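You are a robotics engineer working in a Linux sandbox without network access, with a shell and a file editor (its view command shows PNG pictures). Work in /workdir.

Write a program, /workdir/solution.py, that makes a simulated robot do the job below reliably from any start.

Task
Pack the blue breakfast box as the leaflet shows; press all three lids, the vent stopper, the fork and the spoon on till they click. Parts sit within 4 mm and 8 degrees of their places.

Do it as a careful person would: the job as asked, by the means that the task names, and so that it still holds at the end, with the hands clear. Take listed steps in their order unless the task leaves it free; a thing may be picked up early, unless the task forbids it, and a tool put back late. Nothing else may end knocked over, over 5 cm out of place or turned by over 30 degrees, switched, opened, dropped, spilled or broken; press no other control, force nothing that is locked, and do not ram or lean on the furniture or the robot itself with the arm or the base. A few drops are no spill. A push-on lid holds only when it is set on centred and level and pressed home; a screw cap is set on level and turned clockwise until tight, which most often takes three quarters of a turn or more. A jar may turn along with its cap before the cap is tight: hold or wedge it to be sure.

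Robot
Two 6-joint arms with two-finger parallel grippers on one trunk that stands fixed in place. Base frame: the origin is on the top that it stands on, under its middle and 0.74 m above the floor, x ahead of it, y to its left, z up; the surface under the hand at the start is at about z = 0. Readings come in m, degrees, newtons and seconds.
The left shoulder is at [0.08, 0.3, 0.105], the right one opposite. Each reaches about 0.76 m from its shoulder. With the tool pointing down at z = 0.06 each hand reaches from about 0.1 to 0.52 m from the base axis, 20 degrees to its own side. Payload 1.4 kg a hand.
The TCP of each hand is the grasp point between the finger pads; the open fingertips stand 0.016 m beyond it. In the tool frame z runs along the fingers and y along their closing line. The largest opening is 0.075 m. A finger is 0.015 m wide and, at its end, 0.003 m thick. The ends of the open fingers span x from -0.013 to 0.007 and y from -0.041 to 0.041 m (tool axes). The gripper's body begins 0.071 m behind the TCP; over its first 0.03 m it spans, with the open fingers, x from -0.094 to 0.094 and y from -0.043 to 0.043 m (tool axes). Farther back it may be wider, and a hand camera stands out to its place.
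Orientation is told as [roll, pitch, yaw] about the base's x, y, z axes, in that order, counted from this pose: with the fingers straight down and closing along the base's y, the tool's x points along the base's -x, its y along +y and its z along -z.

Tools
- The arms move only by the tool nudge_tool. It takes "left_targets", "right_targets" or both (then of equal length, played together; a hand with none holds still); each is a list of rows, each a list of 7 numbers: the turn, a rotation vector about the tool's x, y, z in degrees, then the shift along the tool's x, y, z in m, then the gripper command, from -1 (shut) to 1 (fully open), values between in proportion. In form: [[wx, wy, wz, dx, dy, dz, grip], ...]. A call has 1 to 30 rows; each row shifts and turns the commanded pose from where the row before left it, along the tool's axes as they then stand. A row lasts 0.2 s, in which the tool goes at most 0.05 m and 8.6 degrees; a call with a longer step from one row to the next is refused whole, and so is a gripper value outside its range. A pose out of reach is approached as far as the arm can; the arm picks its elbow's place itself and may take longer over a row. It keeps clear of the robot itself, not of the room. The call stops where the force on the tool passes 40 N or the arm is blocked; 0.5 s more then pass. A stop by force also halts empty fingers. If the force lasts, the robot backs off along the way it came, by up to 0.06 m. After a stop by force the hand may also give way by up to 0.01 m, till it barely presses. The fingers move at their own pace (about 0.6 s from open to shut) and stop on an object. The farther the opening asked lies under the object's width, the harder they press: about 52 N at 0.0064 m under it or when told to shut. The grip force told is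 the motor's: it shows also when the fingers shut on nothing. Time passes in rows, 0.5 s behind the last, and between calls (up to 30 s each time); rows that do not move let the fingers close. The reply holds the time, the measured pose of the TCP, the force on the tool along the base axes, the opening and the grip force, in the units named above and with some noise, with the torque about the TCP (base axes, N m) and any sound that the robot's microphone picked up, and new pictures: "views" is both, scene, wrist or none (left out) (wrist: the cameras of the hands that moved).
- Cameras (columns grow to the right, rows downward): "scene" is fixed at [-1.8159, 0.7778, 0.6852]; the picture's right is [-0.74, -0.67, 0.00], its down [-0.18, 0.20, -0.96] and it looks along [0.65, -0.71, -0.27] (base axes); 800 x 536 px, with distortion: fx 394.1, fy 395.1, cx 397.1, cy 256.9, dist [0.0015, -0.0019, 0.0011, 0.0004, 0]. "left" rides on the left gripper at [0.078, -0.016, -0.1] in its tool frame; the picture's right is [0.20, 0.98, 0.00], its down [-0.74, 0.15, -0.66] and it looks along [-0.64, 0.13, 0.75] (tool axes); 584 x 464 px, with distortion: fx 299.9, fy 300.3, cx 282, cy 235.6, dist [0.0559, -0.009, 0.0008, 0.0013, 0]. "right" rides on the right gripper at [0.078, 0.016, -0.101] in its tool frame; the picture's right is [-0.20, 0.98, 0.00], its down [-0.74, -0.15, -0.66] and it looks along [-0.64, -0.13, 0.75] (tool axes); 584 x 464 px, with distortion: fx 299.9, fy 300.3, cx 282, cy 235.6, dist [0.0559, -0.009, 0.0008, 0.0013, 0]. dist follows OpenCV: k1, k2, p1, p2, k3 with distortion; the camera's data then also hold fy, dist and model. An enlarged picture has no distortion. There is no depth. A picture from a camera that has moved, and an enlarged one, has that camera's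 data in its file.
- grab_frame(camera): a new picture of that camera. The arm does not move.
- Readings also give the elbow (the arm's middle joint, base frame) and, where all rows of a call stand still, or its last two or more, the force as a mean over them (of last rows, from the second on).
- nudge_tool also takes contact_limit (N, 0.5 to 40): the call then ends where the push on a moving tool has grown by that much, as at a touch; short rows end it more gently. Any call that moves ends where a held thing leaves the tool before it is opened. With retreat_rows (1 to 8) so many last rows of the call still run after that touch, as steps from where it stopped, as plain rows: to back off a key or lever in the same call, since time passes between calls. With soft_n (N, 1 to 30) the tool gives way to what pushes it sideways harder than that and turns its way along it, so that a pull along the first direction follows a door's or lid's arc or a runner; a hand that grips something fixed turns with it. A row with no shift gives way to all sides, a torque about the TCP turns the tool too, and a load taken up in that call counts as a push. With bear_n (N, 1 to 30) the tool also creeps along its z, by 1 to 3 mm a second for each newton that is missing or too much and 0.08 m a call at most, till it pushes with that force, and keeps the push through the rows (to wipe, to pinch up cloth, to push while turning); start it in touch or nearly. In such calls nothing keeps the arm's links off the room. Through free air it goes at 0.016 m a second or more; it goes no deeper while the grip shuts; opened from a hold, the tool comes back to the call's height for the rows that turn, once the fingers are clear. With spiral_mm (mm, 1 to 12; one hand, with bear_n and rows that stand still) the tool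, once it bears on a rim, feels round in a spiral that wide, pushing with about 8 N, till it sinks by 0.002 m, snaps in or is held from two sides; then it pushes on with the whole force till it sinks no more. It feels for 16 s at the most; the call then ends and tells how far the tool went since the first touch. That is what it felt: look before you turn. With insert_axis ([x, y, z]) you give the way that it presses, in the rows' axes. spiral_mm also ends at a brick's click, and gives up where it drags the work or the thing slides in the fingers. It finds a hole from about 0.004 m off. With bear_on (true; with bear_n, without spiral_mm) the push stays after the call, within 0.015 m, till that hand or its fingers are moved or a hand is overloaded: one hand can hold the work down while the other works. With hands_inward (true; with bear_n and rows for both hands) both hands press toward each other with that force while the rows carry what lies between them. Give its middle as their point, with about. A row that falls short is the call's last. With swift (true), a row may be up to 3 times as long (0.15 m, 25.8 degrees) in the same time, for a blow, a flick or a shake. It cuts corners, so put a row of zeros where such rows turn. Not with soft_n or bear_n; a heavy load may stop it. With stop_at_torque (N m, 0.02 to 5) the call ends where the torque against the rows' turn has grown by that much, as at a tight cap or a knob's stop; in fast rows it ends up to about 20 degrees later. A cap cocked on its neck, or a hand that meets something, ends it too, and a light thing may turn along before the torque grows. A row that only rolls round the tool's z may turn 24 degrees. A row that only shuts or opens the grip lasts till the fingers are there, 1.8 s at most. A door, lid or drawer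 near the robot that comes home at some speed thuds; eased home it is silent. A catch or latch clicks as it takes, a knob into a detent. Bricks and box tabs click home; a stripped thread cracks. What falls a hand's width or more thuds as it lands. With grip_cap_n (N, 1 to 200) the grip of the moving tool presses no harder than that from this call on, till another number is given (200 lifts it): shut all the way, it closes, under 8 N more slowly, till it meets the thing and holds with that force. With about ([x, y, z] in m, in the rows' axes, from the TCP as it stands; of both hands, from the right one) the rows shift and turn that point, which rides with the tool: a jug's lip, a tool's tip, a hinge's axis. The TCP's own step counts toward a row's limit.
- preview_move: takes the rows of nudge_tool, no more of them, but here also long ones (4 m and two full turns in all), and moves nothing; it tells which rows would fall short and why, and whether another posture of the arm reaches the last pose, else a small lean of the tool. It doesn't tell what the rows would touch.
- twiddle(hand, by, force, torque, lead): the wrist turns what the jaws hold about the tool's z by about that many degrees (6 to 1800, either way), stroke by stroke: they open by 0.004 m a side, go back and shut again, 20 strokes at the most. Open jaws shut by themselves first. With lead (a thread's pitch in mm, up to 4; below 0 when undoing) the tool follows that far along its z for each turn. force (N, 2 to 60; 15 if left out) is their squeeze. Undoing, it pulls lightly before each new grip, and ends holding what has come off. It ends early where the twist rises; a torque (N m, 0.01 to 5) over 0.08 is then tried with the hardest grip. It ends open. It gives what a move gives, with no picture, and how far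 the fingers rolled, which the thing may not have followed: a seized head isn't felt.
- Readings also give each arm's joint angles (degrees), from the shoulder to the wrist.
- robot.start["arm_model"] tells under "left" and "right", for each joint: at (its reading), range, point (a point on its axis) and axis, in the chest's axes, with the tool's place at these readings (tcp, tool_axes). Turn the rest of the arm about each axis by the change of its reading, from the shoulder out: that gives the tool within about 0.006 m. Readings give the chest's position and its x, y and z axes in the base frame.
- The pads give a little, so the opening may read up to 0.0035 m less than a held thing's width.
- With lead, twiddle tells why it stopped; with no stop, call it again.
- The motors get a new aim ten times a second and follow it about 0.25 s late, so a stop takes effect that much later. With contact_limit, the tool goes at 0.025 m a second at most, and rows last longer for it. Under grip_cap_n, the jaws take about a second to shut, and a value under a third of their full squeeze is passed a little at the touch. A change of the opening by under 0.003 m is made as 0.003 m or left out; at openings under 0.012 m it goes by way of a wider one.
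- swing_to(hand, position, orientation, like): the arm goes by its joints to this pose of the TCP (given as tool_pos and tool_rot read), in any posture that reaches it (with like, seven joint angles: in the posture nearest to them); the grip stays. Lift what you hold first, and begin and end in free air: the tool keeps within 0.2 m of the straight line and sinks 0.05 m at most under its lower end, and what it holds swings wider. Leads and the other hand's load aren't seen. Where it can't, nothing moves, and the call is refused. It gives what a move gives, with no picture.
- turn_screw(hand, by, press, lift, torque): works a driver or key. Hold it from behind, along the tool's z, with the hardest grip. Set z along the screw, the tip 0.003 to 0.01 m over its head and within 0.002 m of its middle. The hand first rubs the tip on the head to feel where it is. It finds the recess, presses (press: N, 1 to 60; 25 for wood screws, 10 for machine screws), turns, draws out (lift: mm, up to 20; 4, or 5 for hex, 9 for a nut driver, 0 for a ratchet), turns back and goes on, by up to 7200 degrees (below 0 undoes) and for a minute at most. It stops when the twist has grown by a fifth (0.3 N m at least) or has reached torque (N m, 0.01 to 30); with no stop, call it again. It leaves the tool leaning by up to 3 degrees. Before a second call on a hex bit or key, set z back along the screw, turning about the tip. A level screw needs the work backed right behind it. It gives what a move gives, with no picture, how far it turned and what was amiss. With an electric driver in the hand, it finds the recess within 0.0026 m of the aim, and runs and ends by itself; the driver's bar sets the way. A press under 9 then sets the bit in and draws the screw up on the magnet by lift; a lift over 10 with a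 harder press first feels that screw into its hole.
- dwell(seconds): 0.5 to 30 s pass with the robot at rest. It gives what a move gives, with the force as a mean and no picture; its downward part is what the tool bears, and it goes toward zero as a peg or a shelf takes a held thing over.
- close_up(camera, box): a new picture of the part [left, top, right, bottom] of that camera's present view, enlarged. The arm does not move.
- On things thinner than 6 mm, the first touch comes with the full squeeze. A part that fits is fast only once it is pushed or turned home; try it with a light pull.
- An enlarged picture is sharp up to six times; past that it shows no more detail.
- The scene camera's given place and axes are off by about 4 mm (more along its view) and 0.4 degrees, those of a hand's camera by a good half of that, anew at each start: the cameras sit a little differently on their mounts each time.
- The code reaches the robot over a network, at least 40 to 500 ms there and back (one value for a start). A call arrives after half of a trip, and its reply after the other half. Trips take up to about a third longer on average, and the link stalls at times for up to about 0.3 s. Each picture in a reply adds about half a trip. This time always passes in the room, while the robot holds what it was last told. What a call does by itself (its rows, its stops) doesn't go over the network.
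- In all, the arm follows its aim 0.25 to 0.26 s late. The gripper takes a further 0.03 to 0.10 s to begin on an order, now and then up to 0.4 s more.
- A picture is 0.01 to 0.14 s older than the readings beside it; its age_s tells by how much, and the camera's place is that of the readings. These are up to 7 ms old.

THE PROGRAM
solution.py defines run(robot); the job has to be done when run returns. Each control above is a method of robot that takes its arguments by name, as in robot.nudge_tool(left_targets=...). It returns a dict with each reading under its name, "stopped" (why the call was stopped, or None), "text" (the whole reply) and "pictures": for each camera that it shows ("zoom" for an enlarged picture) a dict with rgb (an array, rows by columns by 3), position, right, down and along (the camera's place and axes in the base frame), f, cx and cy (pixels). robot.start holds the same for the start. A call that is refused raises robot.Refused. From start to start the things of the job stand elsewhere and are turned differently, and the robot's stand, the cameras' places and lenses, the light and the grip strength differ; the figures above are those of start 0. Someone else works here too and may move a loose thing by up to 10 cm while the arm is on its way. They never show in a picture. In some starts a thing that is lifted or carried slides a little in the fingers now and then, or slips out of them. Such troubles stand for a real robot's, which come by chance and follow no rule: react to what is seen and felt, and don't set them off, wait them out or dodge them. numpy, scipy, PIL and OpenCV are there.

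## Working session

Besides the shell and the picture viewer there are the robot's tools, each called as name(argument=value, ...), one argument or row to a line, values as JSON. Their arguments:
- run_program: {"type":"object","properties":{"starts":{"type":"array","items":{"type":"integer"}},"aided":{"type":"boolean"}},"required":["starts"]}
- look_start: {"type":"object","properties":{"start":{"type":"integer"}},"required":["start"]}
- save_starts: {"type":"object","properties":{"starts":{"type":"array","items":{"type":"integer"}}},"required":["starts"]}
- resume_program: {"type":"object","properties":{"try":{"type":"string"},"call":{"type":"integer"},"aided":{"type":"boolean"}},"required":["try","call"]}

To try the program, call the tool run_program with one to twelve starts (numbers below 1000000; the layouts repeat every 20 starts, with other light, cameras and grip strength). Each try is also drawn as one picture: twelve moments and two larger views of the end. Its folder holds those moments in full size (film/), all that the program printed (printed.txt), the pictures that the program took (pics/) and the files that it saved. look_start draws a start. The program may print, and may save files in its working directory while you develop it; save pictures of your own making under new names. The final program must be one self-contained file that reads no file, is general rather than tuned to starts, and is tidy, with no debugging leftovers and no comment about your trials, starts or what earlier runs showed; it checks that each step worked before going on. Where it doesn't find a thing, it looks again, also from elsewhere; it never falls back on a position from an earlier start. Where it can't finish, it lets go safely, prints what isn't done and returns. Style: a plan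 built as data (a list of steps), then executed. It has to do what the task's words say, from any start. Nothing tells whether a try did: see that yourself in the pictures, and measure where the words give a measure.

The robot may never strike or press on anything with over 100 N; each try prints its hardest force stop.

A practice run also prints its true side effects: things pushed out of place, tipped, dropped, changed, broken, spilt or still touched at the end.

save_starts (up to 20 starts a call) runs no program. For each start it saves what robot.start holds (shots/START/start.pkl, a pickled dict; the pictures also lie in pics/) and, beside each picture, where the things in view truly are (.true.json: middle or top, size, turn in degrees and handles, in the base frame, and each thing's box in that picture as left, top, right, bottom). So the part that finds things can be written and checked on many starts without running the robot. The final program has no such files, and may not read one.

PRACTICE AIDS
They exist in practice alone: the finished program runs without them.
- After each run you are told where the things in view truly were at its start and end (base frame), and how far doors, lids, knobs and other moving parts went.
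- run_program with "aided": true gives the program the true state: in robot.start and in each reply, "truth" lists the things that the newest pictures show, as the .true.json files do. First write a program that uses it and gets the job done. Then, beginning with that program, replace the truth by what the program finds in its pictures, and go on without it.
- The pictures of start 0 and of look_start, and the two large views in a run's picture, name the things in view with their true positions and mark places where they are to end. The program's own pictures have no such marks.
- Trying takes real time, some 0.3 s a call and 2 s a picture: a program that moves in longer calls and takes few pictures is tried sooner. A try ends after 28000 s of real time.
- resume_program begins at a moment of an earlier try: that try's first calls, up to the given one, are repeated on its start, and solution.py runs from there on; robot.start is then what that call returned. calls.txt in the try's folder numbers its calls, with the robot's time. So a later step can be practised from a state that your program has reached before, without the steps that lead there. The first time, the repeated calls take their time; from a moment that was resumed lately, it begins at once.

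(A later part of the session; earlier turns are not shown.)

```bash
cd /workdir; cat src/j_skills.py
```

```text
# -------------------------------------------------------------------- skills

SURVEY = np.radians([(8, 16, 83, 79, -33, 97), (7, -33, 125, 79, -36, 90), (-30, -24, 127, 75, -36, 87),
                     (-86, -48, 129, 73, -40, 91), (-25, -45, 127, 69, 36, -98), (-14, 6, 80, 79, 39, -93),
                     (22, -6, 87, 80, 36, -85), (108, -47, 128, 66, 36, -100)])
PARK = np.radians([65, -3, 85, 84, 0, 0])
TRIALS = [(0, 0, 15), (0, 8, 8), (0, -8, 8), *product((0, 3, -3), (0, 3, -3), [3])]


def note(*words):
    pass


def corners(shape, T):
    return apply(T, block(*zip(shape.low, shape.high)))


def stray(shape, T, seat):
    """How far a part at T is off its seat: the most that any of its corners is aside, and its height."""
    turned = inverse(seat) @ T
    off = corners(shape, turned) - corners(shape, np.eye(4)) if shape.radius > 0.035 else turned[None, :3, 3]
    return norm(off[:, :2]).max(), off[:, 2].mean()


class Packer:

    def __init__(self, robot):
        self.arms = [Arm(robot, hand) for hand in MIRROR]
        self.world = World(THINGS)

    def other(self, arm):
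        return self.arms[arm is self.arms[0]]

    def obstacles(self, arm):
        return self.world.shapes(arm.held) + self.other(arm).shapes()

    def travel(self, arm, q, alone=True):
        """Moves an arm to a posture, as a rule after parking the other one."""
        if arm.margin(q) < -10 * DEG:
            raise Setback('a pose is out of reach')
        if alone:
            self.park(self.other(arm))
        if np.abs(q - arm.q).max() > 1 * DEG:
            stopped = arm.follow(arm.route(q, self.obstacles(arm)))
            if stopped:
                arm.rise(HOVER / 2)
                raise Setback(stopped)
        if alone and norm(arm.tool[:3, 3] - arm.model.tool(q)[:3, 3]) > 25 * MM:
            raise Setback('the arm fell short')

    def park(self, arm):
        if np.abs(PARK * MIRROR[arm.hand] - arm.q).max() > 5 * DEG:
            self.travel(arm, PARK * MIRROR[arm.hand], alone=False)

    def survey(self):
        sets = []
        for arm in self.arms:
            sets.append([])
            for q in SURVEY * MIRROR[arm.hand]:
                arm.follow(np.linspace(arm.q, q, int(np.abs(q - arm.q).max() / 0.1) + 2)[1:])
                sets[-1].append(arm.look())
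        calibrate(sets)
        self.world.fixtures = [(POLE, self.arms[0].model.foot)] + [
            (FOOT, arm.model.foot @ shift(*arm.model.chain.base[:2])) for arm in self.arms]
        self.world.survey(sum(sets, []))

    def vantages(self, arm, point, slant, distance, avoid=(), demerit=None):
        """Up to three postures from which the arm's camera sees the point at about this slant and distance, best first."""
        q, cameras = arm.stances
        away = cameras[:, :3, 3] - point
        local = -np.einsum('nji,nj->ni', cameras[:, :3, :3], away)
        aside = norm((local[:, :2] / local[:, 2:].clip(1e-3) - [0, -0.42]) / [0.3, 0.17])
        cost = (aside ** 4 + ((np.arccos(unit(away)[:, 2]) - slant) / (12 * DEG)) ** 2
                + (3 * np.log(norm(away) / distance)) ** 2 + 0.5 * np.abs(q - arm.q).max(1))
        other = self.other(arm).shapes() + list(avoid)
        cost += 12 * ramp(cdist(cameras[:, :3, 3], [apply(T, shape.middle)[0] for shape, T in other]).min(1), 0.28, 0.15)
        best = np.argsort(cost)[:200 if demerit else 60]
        room = np.minimum(gaps(arm.skin(q[best], OPEN), self.world.shapes(), 0.05) + 0.03,
                          gaps(arm.skin(q[best], OPEN), other, 0.08, table=False))
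        found = []
        for _, i in sorted((cost[i] + 40 * (0.08 - gap) + (demerit(cameras[i, :3, 3]) if demerit else 0), i)
                           for i, gap in zip(best, room) if gap > 0.05):
            if len(found) < 3 and all(norm(away[i] - away[j]) > 0.1 for j in found):
                found.append(i)
        return list(q[found])

    def guess(self, thing, slack=3.0):
        tilted = thing.kind.tilts(thing.pose).min() > 2 * DEG and not thing.parent
        return Guess(thing.kind.shape, self.world.tint(thing, thing.pose), thing.pose, doubt(4 if tilted else 0.3, slack, slack, 1))

    def accept(self, thing, guess):
        """Takes a measured pose over if the fit was good; gives its match, or else 0."""
        note('sight', thing.name, twist(shift(*-thing.middle) @ guess.pose @ inverse(thing.pose) @ shift(*thing.middle)), guess)
        good = merit(guess) > 0.3 and (guess.match > 0.55 or guess.shape.radius < 0.1)
        if good and thing.kind.shape.radius > 0.1:
            self.world.move(thing, guess.pose)
        elif good:
            thing.pose = guess.pose
        return good * guess.match

    def sight(self, thing, views, slacks=(3, 10)):
        """Measures a thing near where it should be, farther out if it fits badly there; gives 0 if it is not there."""
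        guesses = []
        for slack in slacks:
            if not guesses or guesses[-1].match < 0.92:
                guesses.append(self.guess(thing, slack))
                fit(views, guesses[-1:], self.world.screens(thing), min(slack + 2, thing.kind.reach) * MM)
        return self.accept(thing, max(guesses, key=lambda guess: merit(guess) + 0.03 * (guess is guesses[0])))

    def examine(self, thing):
        """Looks at a part closely from several sides, to tell how it lies; tells whether it is there."""
        arm = min((arm for arm in self.arms if not arm.held), key=lambda arm: norm(arm.model.chain.base - thing.middle))
        arm.opening, views, screens = OPEN, [], self.world.screens(thing)

        def demerit(eye):
            hidden = any(shape.hides(apply(inverse(T), eye)[0], apply(inverse(T), thing.middle), 5 * MM)[0] for shape, T in screens)
            return 10 * hidden + sum(8 * (unit(eye - thing.middle) @ unit(v.eye - thing.middle)) ** 6 for v in views)

        for _ in range(3):
            for q in self.vantages(arm, thing.middle, 45 * DEG, 0.22, demerit=demerit)[:1]:
                self.travel(arm, q)
                views.append(arm.look(corners(thing.kind.shape, thing.pose)))
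        guess = self.world.orient(thing, views)
        if merit(guess) > 0.35:
            thing.pose, thing.doubtful = self.world.way_round(thing, guess.pose, views), False
        return not thing.doubtful

    def find(self, thing):
        """Looks for a thing that is not where it was, from more and more places."""
        note('find', thing.name)
        views, refuted = [], []
        last = np.r_[(0.3, 0) if thing.pose is None else thing.middle[:2], 0.02]
        arms = sorted((arm for arm in self.arms if not arm.held), key=lambda arm: norm(arm.model.chain.base - last))
        rounds = [(arms[0], last)] + [(arm, None) for arm in arms] + [
            (arm, np.array([x, y * MIRROR[arm.hand][0], 0.02])) for arm in arms for x, y in product((0.15, 0.4), (0.05, 0.45))]
        for arm, point in rounds:
            arm.opening = OPEN
            for q in SURVEY * MIRROR[arm.hand] if point is None else self.vantages(arm, point, 20 * DEG, 0.3):
                self.travel(arm, q)
                views.append(arm.look())
                before = [(t, t.pose) for t in self.world.family(thing)]
                while len(views) > 1 and self.world.search([thing], views, refuted):
                    note('found', thing.pose[:3, 3] * 1000, lean_of(thing.pose) / DEG)
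                    thing.doubtful = len(before) == 1 and bool(thing.kind.grips[UPRIGHT])
                    if not thing.doubtful or self.examine(thing):
                        thing.lost = False
                        return
                    refuted.append(thing.middle)
                    thing.pose = before[0][1]
        raise DeadEnd(f'the {thing.name} is not to be seen')

    def tightness(self, arm, T):
        """Asks the robot about a tool pose that is close to its own body."""
        if not arm.cramped(T):
            return 0
        self.park(self.other(arm))
        return arm.tightness(T)

    def plan(self, thing, goals, rise, failed, direct=True):
        planner = Planner(self.world, self.arms, thing, goals, rise)
        for carry in failed:
            planner.avoid(carry)
        carry = planner.choose(self.tightness, direct)
        note('carry', thing.name, carry and (carry.arm.hand, round(float(carry.cost), 1), 'relay' * carry.relay, *(int(np.arccos(-(T @ carry.hold)[2, 2]) / DEG + 0.5) for T in (carry.start, carry.seat))))
        return carry

    def pick(self, carry, thing):
        """Closes in on a part, sighting it on the way, and grips it."""
        arm, box = carry.arm, self.world['box']
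        marks = [thing.parent.base] if thing.parent else [thing]
        if not thing.parent and self.world.over_box(thing.middle) and not self.world['box lid'].parent:
            marks.insert(0, box)
        aside, tool = carry.start[:3, 3] - thing.pose[:3, 3], carry.start @ carry.hold
        arm.opening, thing.pose = OPEN, shift(*-aside) @ carry.start
        top = max(apply(t.pose, t.kind.shape.corners)[:, 2].max() for t in [thing] + marks)
        clear = top - (tool @ TIPS)[2, 3] + 10 * MM
        self.travel(arm, arm.model.joints(arm.above(tool, max(HOVER * ramp(tool[2, 0], -0.8, -0.4), clear + 15 * MM))))
        for low in (False, True):
            view = arm.look()
            for mark in marks:
                if not self.sight(mark, [view]):
                    arm.rise(HOVER * low)
                    mark.lost = True
                    raise Setback(f'the {mark.name} is not where it was')
            tool = shift(*aside) @ thing.pose @ carry.hold
            arm.opening = arm.roomiest(tool, carry.width + 2 * norm(aside), self.world.shapes(thing))
            if not low:
                arm.plumb(shift(z=clear) @ tool, 8 * MM, grip_cap_n=thing.kind.squeeze)
        left = arm.lower(tool, clear - 6 * MM)
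        note('down', left * 1000, twist(inverse(tool) @ arm.tool), aside * 1000)
        if left > 4 * MM:
            arm.rise(HOVER)
            raise Setback(f'the fingers did not get round the {thing.name}')
        if not arm.clasp(thing.kind, tool, carry.width):
            arm.grip(max(arm.reading('width') + 5 * MM, carry.width + 2 * PLAY))
            arm.rise(HOVER)
            thing.lost, thing.parent = True, None
            raise Setback(f'the {thing.name} is not in the hand')
        self.world.take(thing)
        arm.held, arm.in_hand, arm.gripped = thing, inverse(carry.hold), carry.width
        arm.in_hand[[0, 2], 3] = (inverse(arm.tool) @ thing.pose)[[0, 2], 3]

    def let_go(self, arm, rise):
        thing, arm.held = arm.held, None
        thing.pose = arm.tool @ arm.in_hand
        arm.grip(arm.roomiest(arm.tool, arm.gripped, self.world.shapes(thing)))
        arm.rise(rise)

    def post_watcher(self, arm, T):
        """Puts the other hand's camera where it sees the held part from a new side, with the tool at T."""
        watcher, shape = self.other(arm), arm.held.kind.shape
        points = apply(T @ arm.in_hand, shape.points[::1 + len(shape.points) // 60])
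        middle, hand = points.mean(0), hand_shapes(T, arm.gripped) + [(BRACKET, T)]
        own = unit((T @ arm.model.mount)[:3, 3] - middle)

        def demerit(eye):
            hidden = np.any([part.hides(apply(inverse(at), eye)[0], apply(inverse(at), points), 3 * MM * (part is PALM)) for part, at in hand], axis=0)
            return 8 * hidden.mean() + 4 * (unit(eye - middle) @ own).clip(0) ** 4

        for q in self.vantages(watcher, middle, (40 if shape is BOX_LID else 55) * DEG, 0.38, arm.shapes(arm.model.joints(T)), demerit)[:1]:
            watcher.opening = OPEN
            self.travel(watcher, q, alone=False)
            return watcher

    def watch(self, watcher, mark, *others):
        """The watcher's view, set right by a mark whose pose is known; None if the mark does not show."""
        holder = self.other(watcher)
        view = watcher.look(np.vstack([corners(t.kind.shape, t.pose) for t in (mark, *others)]))
        view.load = [(shape, T) for shape, T in holder.shapes() if shape is not holder.held.kind.shape]
        fits = []
        for x, y, reach in TRIALS:
            if all(guess.match < 0.85 for guess, _ in fits):
                guess, moved = self.guess(mark, 0.1), copy(view)
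                guess.doubt /= 5
                moved.place(view.camera @ shift(x * MM, y * MM))
                fit([moved], [guess], self.world.screens(mark), reach * MM, [moved])
                fits.append((guess, moved))
        guess, moved = max(fits, key=lambda pair: merit(pair[0]))
        note('watcher', mark.name, twist(shift(*-mark.middle) @ moved.camera @ inverse(view.camera) @ shift(*mark.middle)), *[g for g, _ in fits])
        return moved if guess.match > 0.55 and merit(guess) > 0.4 else None

    def peek(self, arm, base, watcher):
        """Draws the held part away for a moment; gives the pose of what it hid, as seen from the watcher."""
        q = arm.q
        self.travel(arm, arm.lifted(q, 0.7), alone=False)
        view = watcher and self.watch(watcher, base)
        base.lost = not view
        if base.lost:
            raise Setback(f'the {base.name} is not where it was')
        self.travel(arm, q, alone=False)
        return inverse(view.camera) @ base.pose

    def measure_held(self, arm, views, others, free):
        """Fits the held part, along with other guesses; a part that is not free is taken to be in the hand as it was."""
        thing, tool = arm.held, views[0].tool
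        screens = [(shape, T) for shape, T in self.world.screens(thing) if all(shape is not g.shape for g in others)]
        shape = sandwich(round(arm.reading('width') / MM + 0.5)) if thing.kind.shape is SANDWICH else thing.kind.shape
        sway = thing.kind.sway * DEG
        firm = np.r_[0.5 * DEG, 0.3 * sway, 0.5 * DEG, 2 * MM, 0.7 * MM, 1.5 * MM]
        held = Guess(shape, self.world.tint(thing, thing.pose), tool @ arm.in_hand, firm if free else firm / 5, tool)
        fit(views, others + [held], screens, (5 if free else 3) * MM, views[1:])
        note('held', thing.name, twist(inverse(tool) @ held.pose @ inverse(arm.in_hand)), held)
        if free and held.match < 0.85:
            unsure = np.r_[0.7 * DEG, sway, 0.7 * DEG, 6 * MM, 0.7 * MM, 6 * MM]
            slides = [Guess(held.shape, held.colour, tool @ shift(z=z * MM) @ spin(1, angle) @ arm.in_hand, unsure, tool)
                      for z, angle in product((3, 10), (-sway, 0, sway))]
            for slid in slides:
                fit(views, [slid], screens + [(g.shape, g.pose) for g in others], 6 * MM)
            held = max([held] + slides, key=lambda guess: merit(guess) + 0.1 * (guess is held))
            note('slid?', twist(inverse(tool) @ held.pose @ inverse(arm.in_hand)), held)
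        if merit(held) > 0.35:
            thing.pose, arm.in_hand = held.pose, inverse(tool) @ held.pose

    def line_up(self, arm, parent, watcher, hidden, free):
        """Measures the held part and what it goes to, with both cameras; tells whether that is still there.

        hidden is the pose from peek, if the part hides what it goes to.
        """
        thing, base, views = arm.held, parent.base, [arm.look()]
        if hidden is None:
            self.sight(base, views)
            views += filter(None, [watcher and self.watch(watcher, base, thing)])
            fixed = self.guess(base)
            self.measure_held(arm, views, [fixed], free)
            base.lost = not self.accept(base, fixed)
        else:
            self.measure_held(arm, views, [], free)
            views += filter(None, [self.watch(watcher, thing)])
            if len(views) > 1:
                self.measure_held(arm, views, [], False)
                self.world.move(base, views[1].camera @ hidden)
        if free and parent is not base and not base.lost:
            self.sight(parent, views, [1])
            note('onto', ('truth', parent, parent.pose, self.world['box']))
        note('at', ('truth', thing, thing.pose, self.world['box']))
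        return not base.lost

    def put(self, carry, step):
        """Brings the held part over its seat, lowers it, presses it home if it clicks, and lets go; tells whether it went in."""
        arm, thing, parent = carry.arm, carry.arm.held, self.world[step.into]
        clear, meet, seat = step.clear * MM, step.meet * MM, inverse(parent.pose) @ carry.seat

        def above(height=0):
            return shift(z=height) @ parent.pose @ seat @ inverse(arm.in_hand)

        def look(free):
            if not self.line_up(arm, parent, watcher, hidden, free):
                arm.rise(clear + 30 * MM - arm.height_over(above()))
                raise Setback(f'the {parent.base.name} is not where it was')

        self.travel(arm, arm.model.joints(above(clear + 15 * MM)))
        watcher = self.post_watcher(arm, above(meet))
        arm.grip(arm.opening)
        arm.snapped = False
        for _ in range(3):
            hidden = self.peek(arm, parent, watcher) if thing.kind.shape is BOX_LID else None
            look(True)
            arm.lower(above(meet + 9 * MM), clear - meet - 6 * MM)
            look(meet > 0)
            arm.lower(above(), meet + 6 * MM, meet + 3 * MM)
            self.line_up(arm, parent, watcher, hidden, False)
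            parent.base.lost = False
            aside, high = stray(thing.kind.shape, thing.pose, parent.pose @ seat)
            note('down', aside * 1000, high * 1000, arm.height_over(above()) * 1000)
            if step.clicks and not arm.snapped and aside < 2.5 * MM and high < meet + 2.5 * MM:
                arm.press()
                note('pressed', arm.snapped, twist(inverse(above()) @ arm.tool))
            if arm.snapped if step.clicks else aside < 4 * MM and high < 3.5 * MM:
                self.let_go(arm, clear + 10 * MM)
                thing.join(parent, step.pose)
                return True
            arm.rise(clear + 15 * MM - high)
        return False

    def set_down(self, carry):
        arm, thing = carry.arm, carry.arm.held
        self.travel(arm, arm.model.joints(arm.above(carry.seat @ inverse(arm.in_hand), HOVER * 0.75)))
        arm.lower(carry.seat @ inverse(arm.in_hand), 5 * MM)
        self.let_go(arm, HOVER)
        thing.pose, thing.doubtful = carry.seat, lean_of(carry.start) > 30 * DEG

    def inspect(self, thing):
        """Looks down on a part that was put in, until it matches well; gives the seat nearest to it."""
        base, sightings = thing.base, []
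        arm = min(self.arms, key=lambda arm: norm(arm.model.chain.base - thing.middle) + norm(arm.tool[:3, 3] - thing.middle) / 4)
        self.park(self.other(arm))
        arm.opening = OPEN
        for q in self.vantages(arm, thing.middle, 5 * DEG, 0.23):
            self.travel(arm, q)
            views = [arm.look()]
            if not self.sight(base, views):
                continue
            if base is thing:
                return thing.pose
            seat = min(alike(thing.kind, base.pose @ thing.seat), key=lambda T: norm(rotvec(inverse(T) @ thing.pose)))
            thing.pose = shift(*(thing.pose - seat)[:2, 3]) @ seat
            if match := self.sight(thing, views):
                note('seated', twist(inverse(seat) @ thing.pose), ('truth', thing, thing.pose, self.world['box']))
                sightings.append((match, inverse(base.pose) @ thing.pose, inverse(base.pose) @ seat))
                if match > 0.85:
                    break
        if not sightings:
            thing.lost, thing.parent = True, None
            raise Setback(f'the {thing.name} is not in its place')
        thing.pose, seat = base.pose @ max(sightings, key=lambda sighting: sighting[0])[1:]
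        return seat

    def adjust(self, thing, seat, failed):
        """Takes a part that is a little off its seat and shifts it there; tells whether there was room for that."""
        carry = self.plan(thing, alike(thing.kind, seat), HOVER, failed)
        if not carry:
            return False
        arm, parent = carry.arm, thing.parent
        offset = inverse(thing.pose) @ seat
        offset = shift(*offset[:2, 3]) @ spin(2, yaw_of(offset) * bool(thing.kind.period))
        offset = inverse(carry.start) @ thing.pose @ offset @ inverse(thing.pose) @ carry.start
        self.pick(carry, thing)
        goal = thing.pose @ offset @ inverse(arm.in_hand)
        arm.rise(4 * MM)
        arm.lower(goal, 2.5 * MM)
        self.let_go(arm, HOVER)
        thing.parent = parent
        return True

    def in_place(self, step, failed):
        """Whether a part that was put in is where it belongs; if not, it is shifted there."""
        thing = self.world[step.part]
        seat = self.inspect(thing)
        off = twist(inverse(seat) @ thing.pose)
        aside, askew = norm(off[3:5]), abs(off[2]) * bool(thing.kind.period)
        if aside < step.play * MM and askew < 4 * DEG:
            return True
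        if not step.loose:
            thing.parent = None
        elif not self.adjust(thing, seat, failed):
            if aside < 4 * MM and askew < 8 * DEG:
                return True
            raise DeadEnd(f'there is no room to shift the {thing.name}')
        return False

    def do(self, step):
        """Carries out a step, trying again after setbacks."""
        thing, parent = self.world[step.part], self.world[step.into]
        failed, refused, stuck = [], False, False
        for _ in range(16):
            carry = None
            try:
                for other in self.world.things.values():
                    if other.lost:
                        self.find(other)
                held = any(arm.held for arm in self.arms)
                goals, rise = alike(thing.kind, parent.pose @ step.pose), (step.clear + 15) * MM
                aside, high = min(stray(thing.kind.shape, thing.pose, goal) for goal in goals)
                if step.loose and not step.clicks and not held and aside < 10 * MM and abs(high) < 3 * MM:
                    thing.join(parent, step.pose)
                if thing.parent:
                    if self.in_place(step, failed):
                        return
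                    continue
                if thing.doubtful and not held and not self.examine(thing):
                    thing.lost = True
                    continue
                carry = refused and held and self.plan(thing, goals, rise, failed, False) or self.plan(thing, goals, rise, failed)
                if not carry and (held or stuck):
                    raise DeadEnd(f'no hand can take the {thing.name} to its place')
                if not carry:
                    thing.lost = stuck = True
                    continue
                if not held:
                    self.pick(carry, thing)
                    if thing.kind.shut:
                        carry.arm.rise(14 * MM, 0.7 * MM)
                    carry.arm.rise(HOVER - 14 * MM * bool(thing.kind.shut))
                if carry.relay:
                    self.set_down(carry)
                    thing.doubtful |= refused
                refused = not carry.relay and not self.put(carry, step)
            except Setback as setback:
                note('setback', setback)
                if carry and not thing.lost and not carry.arm.held:
                    failed.append(carry)
        raise DeadEnd(f'the {thing.name} does not go into its place')

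    def finish(self):
        """Lays down what a hand still holds, and takes the hands away."""
        for arm in sorted(self.arms, key=lambda arm: not arm.held):
            try:
                if arm.held:
                    carry = self.plan(arm.held, arm.held.pose[None], HOVER, [], False)
                    if carry:
                        self.set_down(carry)
                    else:
                        arm.lower(shift(z=-arm.height_over(np.eye(4))) @ arm.tool)
                        self.let_go(arm, HOVER)
                self.park(arm)
            except Setback as setback:
                print(f'The {arm.hand} arm could not be put away: {setback}.')
```

```bash
cd /workdir; ./lg 079_start206 410 450 220 | grep -v allows | head -90; cat dev/sh.py
```

```text
 .417 l n33 [82.4 110.1 108.1] F [1 -1 2] w74.9 g0 
#418/118 orient stopper 0.00245 m0.97 s280 98.1 m0.54 s298 180 m0.70 s370
#419/118 carry stopper ('left', 4.4, '', 10, 10)
 .427 l n15 [112.8 40.4 86.3] F [1 -4 1] w74.9 g0 
#428/119 sight stopper [0 0 0 0.6 -0.6 0] m0.00 s115
 .429 l n1 [113.2 40.2 88.2] F [1 -1 -1] w74.9 g0 
#429/119 setback the stopper is not where it was
#429/119 find stopper
 .431 l n9 [129.6 111.8 222.8] F [-3 0 -2] w74.9 g0 
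 .433 l n6 [182.7 78.1 163.3] F [-2 -0 2] w74.9 g0 
#434/121 search stopper [130.4 94 5.2] 11.1 m0.77 s210
#434/121 found [130.4 94 5.2] 11.1
 .437 l n16 [127 162.8 141.7] F [-0 -0 1] w74.9 g0 
 .441 l n25 [96.4 155.1 94.7] F [0 -0 2] w74.9 g0 
 .446 l n38 [136.1 129.4 122.7] F [0 0 1] w74.9 g0 
#447/124 orient stopper 24 m0.39 s282 90 m0.41 s281 168 m0.26 s349
#448/124 carry stopper ('left', 14, 'relay', 0, 0)
 .450 l n24 [121.6 102.7 82.9] F [-0 2 -2] w74.9 g0 
"""sh.py run n1 n2 ... : shows the program's pictures (numbers as in the log, from 1)"""
import sys,glob,cv2,numpy as np
run=sys.argv[1]; fs=sorted(glob.glob(f'/workdir/runs/{run}/pics/*zoom.png'),key=lambda f:int(f.split('/')[-1].split('_')[0]))
import rec,pickle
fs=fs[int('zoom' in pickle.load(open(f'/workdir/runs/{run}/calls.pkl','rb'))['pictures']):]
ims=[]
for a in sys.argv[2:]:
    im=cv2.imread(fs[int(a)-1]); im=cv2.resize(im,(584,464),interpolation=cv2.INTER_AREA); cv2.putText(im,a,(8,24),0,0.8,(0,255,255),2); ims.append(im)
c=3 if len(ims)>4 else 2
while len(ims)%c: ims.append(ims[0]*0)
out=np.vstack([np.hstack(ims[i:i+c]) for i in range(0,len(ims),c)])
if out.shape[1]>1500: out=cv2.resize(out,None,fx=1500/out.shape[1],fy=1500/out.shape[1],interpolation=cv2.INTER_AREA)
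cv2.imwrite('/workdir/v/a.png',out)
```

View /workdir/runs/079_start206/film.png

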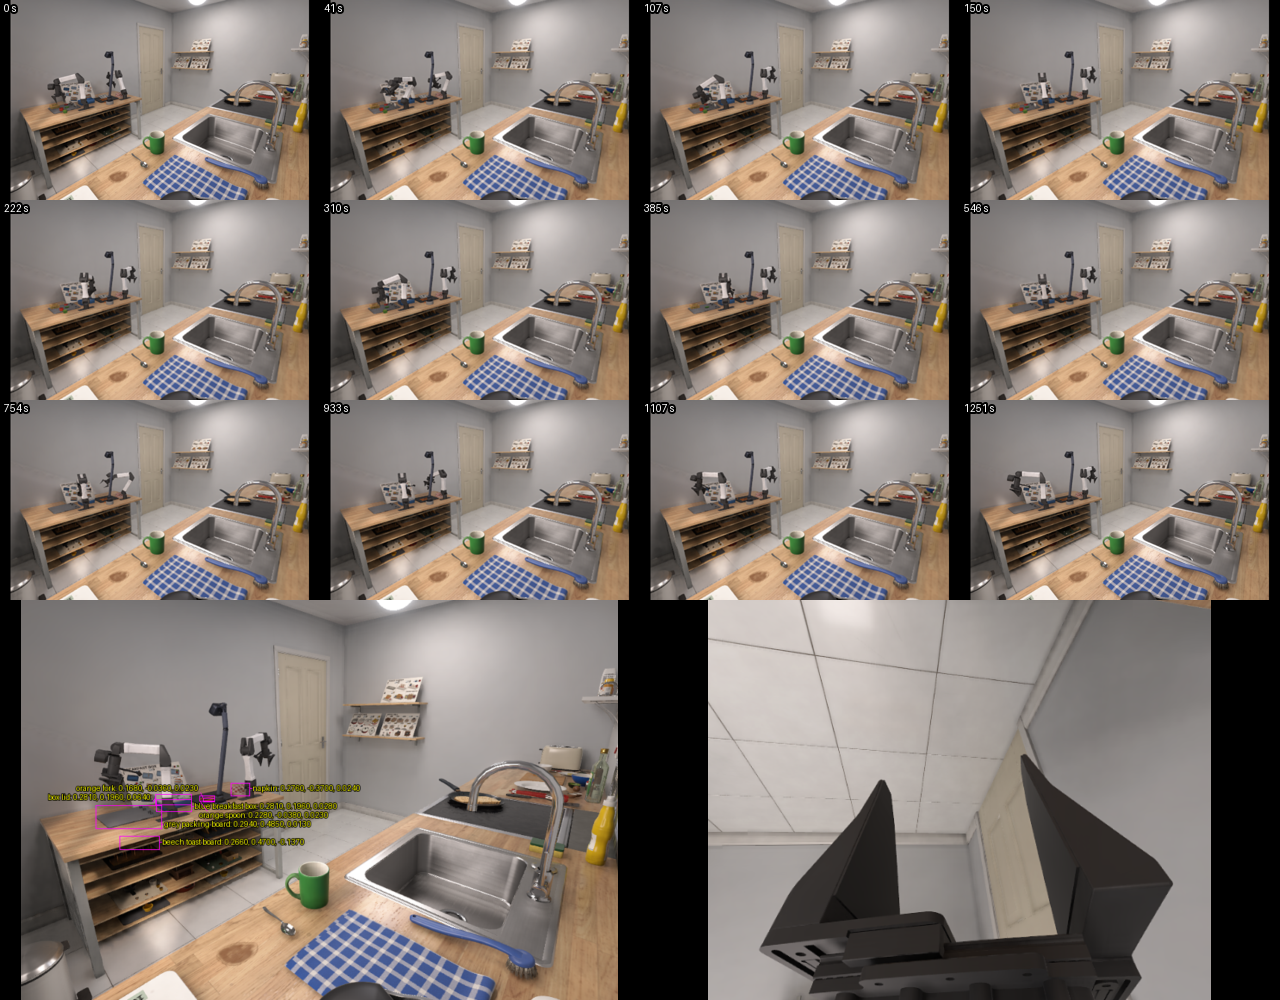

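```bash
cd /workdir; ./py sh.py 079_start206 116 118 122 123 124 129 150 152 163; ./lg 079_start206 450 640 200 | grep -v allows | head -170
```

```text
 .450 l n24 [121.6 102.7 82.9] F [-0 2 -2] w74.9 g0 
#451/125 sight stopper [0 0 0.3 -1.5 0.2 0] m0.61 s94
 .452 l n5 grip=200 [122.6 102.2 47.9] F [-0 1 1] w31.4 g0 
#453/126 sight stopper [0 0 -0.2 0.6 -0.5 0] m0.57 s93
 .454 l n2 cont=15 [121.2 103.5 42.4] F [1 -1 2] w31.4 g0 
 .455 l n4 cont=15 [122.8 101.2 23.7] F [1 -3 1] w31.4 g0 
#455/126 down -0.59 [-0.1 0.2 -0.1 -1.6 0.1 0.6] [0 0 0]
 .456 l n1 [122.4 101.1 23.8] F [0 -0 -0] w19.4 g48 
 .457 l n1 [122.4 101.1 23.8] F [-0 -2 1] w19.4 g53 
 .458 l n5 [122.1 102.5 83.9] F [-1 -0 -2] w19.7 g54 
 .464 l n34 [274.4 352.2 79.2] F [-0 -0 1] w19.4 g47 
 .465 l n9 cont=15 [274.9 353.8 36.7] F [1 -1 1] w19.7 g53 
 .466 l n1 cont=15 [275 354 31.9] F [4 -0 1] w19.4 g51 
 .467 l n1 [274.8 354.1 31.8] F [-1 0 1] w27.6 g0 
 .468 l n6 [275.6 354.9 92 ] F [1 1 -2] w27.6 g0 
 .469 l n6 [260.7 402.4 115.7] F [0 -0 -2] w74.6 g0 
 .471 l n19 [244.5 329.3 143.9] F [0 1 -1] w74.6 g0 
 .474 l n7 [197.6 286.7 138.6] F [1 -1 2] w74.6 g0 
#475/129 orient stopper 20.6 m0.47 s297 90 m0.41 s280 180 m0.28 s375
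#475/129 carry stopper ('left', 2.2, '', 11, 10)
 .476 l n15 [273.4 349.8 90.9] F [1 1 1] w74.6 g0 
#477/130 sight stopper [2.6 0.9 0.1 -0.9 0.4 0.1] m0.80 s114
 .478 l n5 grip=200 [275.4 349.9 55.2] F [0 -0 2] w29.5 g0 
#479/131 sight stopper [4.8 3.3 0.5 1.1 -0.9 -0.1] m0.63 s115
 .480 l n2 cont=15 [274.7 350 47.9] F [0 -1 0] w29.5 g0 
 .481 l n4 cont=15 [276.9 349.4 32.2] F [2 0 1] w29.5 g0 
#481/131 down 0.682 [0.1 -0.2 -0.2 0.1 -1.6 -0.8] [0 0 0]
 .482 l n1 [275.8 349.7 31.6] F [0 -1 -0] w16.3 g51 
 .483 l n1 [275.8 349.7 31.6] F [-1 -1 1] w16.3 g51 
 .484 l n5 [278.1 349.2 90.4] F [-3 -1 -1] w16.3 g51 
 .485 l n15 [283 136.4 115.9] F [0 -0 1] w16.3 g51 
 .486 r n15 [265.2 -116.3 184.5] F [-0 1 -0] w74.9 g0 
 .487 l n1 [282.7 136.6 115.4] F [0 -0 1] w16.3 g51 
#488/132 sight box lid [-0.1 -0.1 0 1 0.5 0.4] m0.88 s509
#489/133 watcher box lid [0.2 0 0.1 0.9 2.5 -3.2] m0.86 s822
#489/133 held stopper [0 0 0 -0.5 0 -0.3] m0.45 s95
#489/133 slid? [0 0 0 -0.5 0 -0.3] m0.45 s95
#489/133 sight box lid [-0.1 -0.1 0 -0.1 -0.1 0.2] m0.87 s1429
#489/133 at est(72.6 -0.7 98.6 0)
 .490 l n3 cont=15 [284.4 135 104.6] F [0 -1 0] w16.3 g51 
 .491 l n3 cont=15 [284.6 135 92.3] F [1 -0 1] w16.3 g51 
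#492/134 sight box lid [0 0 0.1 0.4 0.3 -0.4] m0.94 s432
#493/135 watcher box lid [0.1 0 0.3 1.2 2.5 -3.2] m0.80 s796 m0.80 s796 m0.80 s796 m0.77 s801 m0.80 s796 m0.77 s801 m0.54 s802 m0.20 s800 m0.32 s801 m0.77 s801 m0.80 s796 m0.77 s801
#493/135 held stopper [0 0 0 0.3 0 -0.1] m0.57 s94
#493/135 slid? [0 0 0 0.3 0 -0.1] m0.57 s94
#493/135 sight box lid [-0.1 0 0 0 -0.1 0] m0.85 s1311
#493/135 at est(74.6 1.3 75.9 0)
 .494 l n1 cont=15 [284.2 136.3 88 ] F [1 -1 1] w16.3 g50 
 .495 l n1 cont=15 [284 135.6 84.4] F [-0 -0 1] w16.3 g51 
 .496 l n2 cont=15 [283.8 134.8 81.6] F [1 4 13] w16.3 g51 
 .497 l n2 [283.8 133.6 82.5] F [-4 1 -2] w16.3 g51 
#498/136 sight box lid [0 0 0 0 -0.3 0] m0.86 s486
#499/137 watcher box lid [0 0 0.2 1.5 2.3 -3.1] m0.88 s758
#499/137 held stopper [0 0 0 0 0 0] m0.49 s83
#499/137 sight box lid [-0.1 0 0 0 -0.1 0.1] m0.86 s1243
#499/137 at est(75.6 0.5 65.7 0)
#499/137 down 2.24 5.29 5.27
 .500 l n2 [283.7 134.2 81.5] F [-0 2 7] w16.3 g51 
#500/137 press 10 [0 -0.2 0 -0.7 0.2 0.9]
 .501 l n2 [283.5 134.2 80.8] F [1 2 14] w16.3 g51 
#501/137 press 15 [0.1 -0.4 -0.1 -0.8 0.3 1.6]
 .502 l n2 [283.6 134.6 80.4] F [2 2 17] w16.3 g51 
#502/137 press 20 [0.2 -0.2 -0.2 -1.3 0.3 1.9]
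 .503 l n2 [283.8 134.4 79.9] F [1 2 19] w16.3 g51 
#503/137 press 25 [0 0 -0.1 -1.3 0 2.4]
 .504 l n2 [283.9 133.9 78.9] F [-0 1 20] w16.3 g51 
#504/137 press 30 [-0.1 -0.1 -0.2 -1 -0.3 3.4]
 .505 l n2 [283.5 133.6 77.4] F [1 1 22] w16.3 g51 
#505/137 press 35 [-0.2 -0.2 -0.2 -1 -0.1 5]
 .506 l n2 [283.5 134.1 75.4] F [0 0 23] w16.3 g51 
#506/137 press 40 [-0.5 -0.3 -0.3 -1.8 -0.1 6.9]
 .507 l n2 [283.1 135 74.3] F [-1 0 24] w16.3 g51 
#507/137 press 45 [-0.7 -0.3 -0.4 -2.8 0.4 7.8]
 .508 l n2 [282.3 134.3 73.9] F [0 1 26] w16.3 g51 
#508/137 press 50 [-0.7 -0.4 -0.2 -2 1 8.5]
 .509 l n2 [282.2 134.4 73.5] F [2 2 32] w16.3 g51 
#509/137 press 55 [-0.6 -0.5 -0.2 -2.2 1.1 8.8]
 .510 l n2 [282 134.6 73 ] F [-1 2 33] w16.3 g51 
#510/137 press 60 [-0.4 -0.6 -0.2 -2.4 1.3 9.3]
 .511 l n2 [282.1 134.5 72.7] F [-2 2 36] w16.3 g51 
#511/137 press 65 [-0.5 -0.6 -0.2 -2.4 1.2 9.6]
 .512 l n2 [282.2 125.9 78.6] F [3 5 13] w16.3 g52 
#512/137 pressed False [-0.5 3.6 0 9.7 0 0.3]
 .513 l n3 [280.7 131 107.4] F [-1 1 -2] w16.3 g51 
#514/138 sight box lid [0 0 -0.5 -2 -5.3 0] m0.92 s563
#515/139 watcher box lid [-0.1 -0.1 0 1 1.2 -2.4] m0.84 s819 m0.84 s820 m0.84 s819 m0.84 s823 m0.84 s820 m0.77 s821 m0.77 s825 m0.22 s818 m0.36 s827 m0.78 s820 m0.84 s820 m0.77 s821
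#515/139 held stopper [0 0 0 0.7 -0.1 -0.5] m0.45 s94
#515/139 slid? [0 0 0 0.7 -0.1 -0.5] m0.45 s94
#515/139 sight box lid [-0.1 0 0 0 -0.1 0.1] m0.88 s1386
#515/139 at est(73.9 -1 91.1 0)
 .516 l n1 cont=15 [282.6 131.9 104.5] F [2 -0 1] w16.3 g51 
 .517 l n3 cont=15 [282.2 131 91.7] F [-1 -1 0] w16.3 g51 
#518/140 sight box lid [0 0 0.1 0.7 0 0.3] m0.85 s438
#519/141 watcher box lid [-0.1 -0.1 0.2 1.8 1.4 -2] m0.90 s798
#519/141 held stopper [0 0 0 0.8 0 -0.3] m0.49 s93
#519/141 slid? [0 0 0 0.8 0 -0.3] m0.49 s93
#519/141 sight box lid [-0.1 0 0 0 -0.1 0.1] m0.88 s1322
#519/141 at est(74.3 0.5 75.7 0)
 .520 l n1 cont=15 [283.9 130.3 87.4] F [2 -0 2] w16.3 g52 
 .521 l n1 cont=15 [283 131.5 83.2] F [2 -0 1] w16.3 g51 
 .522 l n2 cont=15 [282.2 130.4 81.3] F [3 3 13] w16.3 g51 
 .523 l n2 [282.2 130.5 82.1] F [-4 2 -0] w16.3 g51 
#524/142 sight box lid [0.1 0 -0.1 -0.4 -0.3 -0.6] m0.80 s499
#525/143 watcher box lid [-0.2 -0.1 0 1.1 0.6 -2.2] m0.76 s762 m0.74 s761 m0.76 s762 m0.70 s759 m0.76 s762 m0.71 s762 m0.37 s769 m0.22 s766 m0.34 s764 m0.70 s759 m0.76 s762 m0.71 s762
#525/143 held stopper [0 0 0 0 0 0] m0.40 s84
#525/143 sight box lid [0 0.1 0 0 -0.1 0] m0.75 s1263
#525/143 at est(74.4 1.1 66.6 0)
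#525/143 down 0.838 6.2 6.15
 .526 l n2 [282.6 131.7 81 ] F [-2 0 9] w16.3 g51 
#526/143 press 10 [0 0 0.3 -1.5 -0.1 0.8]
 .527 l n2 [282.5 131.4 80.8] F [-1 1 11] w16.3 g51 
#527/143 press 15 [-0.1 0 0.2 -1.2 -0.1 1.1]
 .528 l n2 [282.5 131.2 80.6] F [-1 2 17] w16.3 g51 
#528/143 press 20 [-0.2 0.1 0 -1 -0.2 1.3]
 .529 l n2 [282.3 131.4 80.2] F [3 1 20] w16.3 g51 
#529/143 press 25 [0 0.2 0.1 -1.3 0 1.7]
 .530 l n2 [282 131.3 79 ] F [1 2 23] w16.3 g51 
#530/143 press 30 [-0.2 -0.3 0.1 -1.3 0.2 2.9]
 .531 l n2 [281 132 77] F [1 1 23] w16.3 g50 
#531/143 press 35 [-0.6 -0.3 -0.1 -2.1 1.2 4.9]
 .532 l n2 [281 132.3 75.7] F [0 -1 24] w16.3 g50 
#532/143 press 40 [-0.8 -0.4 0 -2.7 1.2 6.1]
 .533 l n2 [280.6 132.2 75.1] F [1 1 30] w16.3 g52 
#533/143 press 45 [-0.8 -0.5 0 -2.6 1.6 6.7]
 .534 l n2 [281 132.7 74.8] F [0 1 30] w16.3 g51 
#534/143 press 50 [-0.6 -0.4 -0.1 -3.3 1.3 6.9]
 .535 l n2 [280.6 131.7 74 ] F [-1 2 32] w16.3 g51 
#535/143 press 55 [-0.7 -0.6 -0.1 -2.4 1.4 7.9]
 .536 l n2 [281.1 132.4 73.5] F [-1 -1 35] w16.3 g52 
#536/143 press 60 [-0.7 -0.5 -0.3 -3.3 1 8.2]
 .537 l n2 [281.3 132.1 71.9] F [-1 -1 36] w16.3 g52 
#537/143 press 65 [-0.8 -0.2 0 -3.4 0.7 9.8]
 .538 l n2 [280 124.6 78.8] F [-2 3 9] w16.3 g51 row 2 (left hand): passed its limit at 41 N (the readings are from aft 
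 .539 l n2 [280.1 124.6 78.8] F [-2 1 9] w16.3 g51 
#539/143 pressed False [-0.1 3.7 0.4 7 0.8 -1.5]
 .540 l n3 [281.8 130.1 105.4] F [-0 0 -3] w16.3 g51 
#541/144 sight box lid [0 0 0 -0.4 -0.9 0] m0.90 s563
#542/145 watcher box lid [-0.2 -0.1 0.1 1.1 1.2 -2.2] m0.82 s816 m0.82 s816 m0.82 s816 m0.78 s822 m0.82 s816 m0.75 s822 m0.77 s821 m0.22 s814 m0.36 s828 m0.75 s822 m0.82 s816 m0.75 s822
#542/145 held stopper [0 0 0 1.2 0.1 -0.9] m0.33 s92
#542/145 slid? [0 0 0 1.2 0.1 -0.9] m0.33 s92
#542/145 sight box lid [0 0 0 0 0 0.1] m0.86 s1379
#542/145 at est(74.1 0.3 89.7 0)
 .543 l n1 cont=15 [282.5 130.4 104.8] F [2 0 1] w16.3 g51 
 .544 l n3 cont=15 [280.2 130.1 89.4] F [0 0 2] w16.3 g51 
#545/146 sight box lid [0 0 -0.1 0 -0.7 -0.2] m0.90 s521
#546/147 watcher box lid [-0.2 -0.1 0.1 1.2 0.6 -2.4] m0.83 s796 m0.83 s796 m0.82 s796 m0.83 s797 m0.83 s796 m0.74 s797 m0.41 s803 m0.22 s795 m0.35 s802 m0.80 s799 m0.83 s796 m0.75 s797
#546/147 held stopper [0 0 0 1.5 -0.1 -1.4] m0.44 s94
#546/147 slid? [0 0 0 1.5 -0.1 -1.4] m0.44 s94
#546/147 sight box lid [0 0 0 0 0 0] m0.86 s1317
#546/147 at est(74.5 -0.7 75.7 0)
 .547 l n1 cont=15 [283 130.6 85 ] F [-2 0 0] w16.3 g51 
 .548 l n1 cont=15 [282.4 130.6 81.7] F [-0 0 1] w16.3 g51 
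 .549 l n2 cont=15 [281.1 130.2 81.2] F [-2 2 0] w16.3 g51 row 2 (left hand): changed by as much as was asked; the commanded pose 
 .550 l n2 [281.3 130.2 80.2] F [-0 6 14] w16.3 g51 
 .551 l n2 [281.2 129.8 81.1] F [-1 3 2] w16.3 g52 
#552/148 sight box lid [0.1 0 -0.1 0.1 -0.5 -0.1] m0.92 s507
#553/149 watcher box lid [-0.1 0 0 1.2 0.2 -2.5] m0.83 s764 m0.83 s764 m0.83 s764 m0.83 s764 m0.83 s764 m0.75 s767 m0.37 s766 m0.22 s764 m0.29 s765 m0.83 s764 m0.83 s764 m0.75 s767
#553/149 held stopper [0 0 0 0 0 -0.1] m0.41 s95
#553/149 sight box lid [0 0 0 0 0 0] m0.87 s1270
#553/149 at est(74.1 0.5 67.6 0)
#553/149 down 0.893 7.19 7.18
 .554 l n2 [281.7 130.7 80.5] F [0 1 9] w16.3 g51 
#554/149 press 10 [-0.3 -0.7 0.2 -1.1 -0.3 0.4]
 .555 l n2 [281.5 130.6 80.1] F [2 2 12] w16.3 g51 
#555/149 press 15 [-0.2 -0.9 0.3 -1 -0.1 0.8]
 .556 l n2 [281.1 130.8 79.7] F [2 2 17] w16.3 g51 
#556/149 press 20 [0 -0.9 0.1 -1.2 0.3 1.2]
 .557 l n2 [281.4 131.1 79.4] F [-1 0 20] w16.3 g51 
#557/149 press 25 [-0.2 -0.8 -0.1 -1.6 0.1 1.4]
 .558 l n2 [282 131.7 78.4] F [0 -0 21] w16.3 g51 
```

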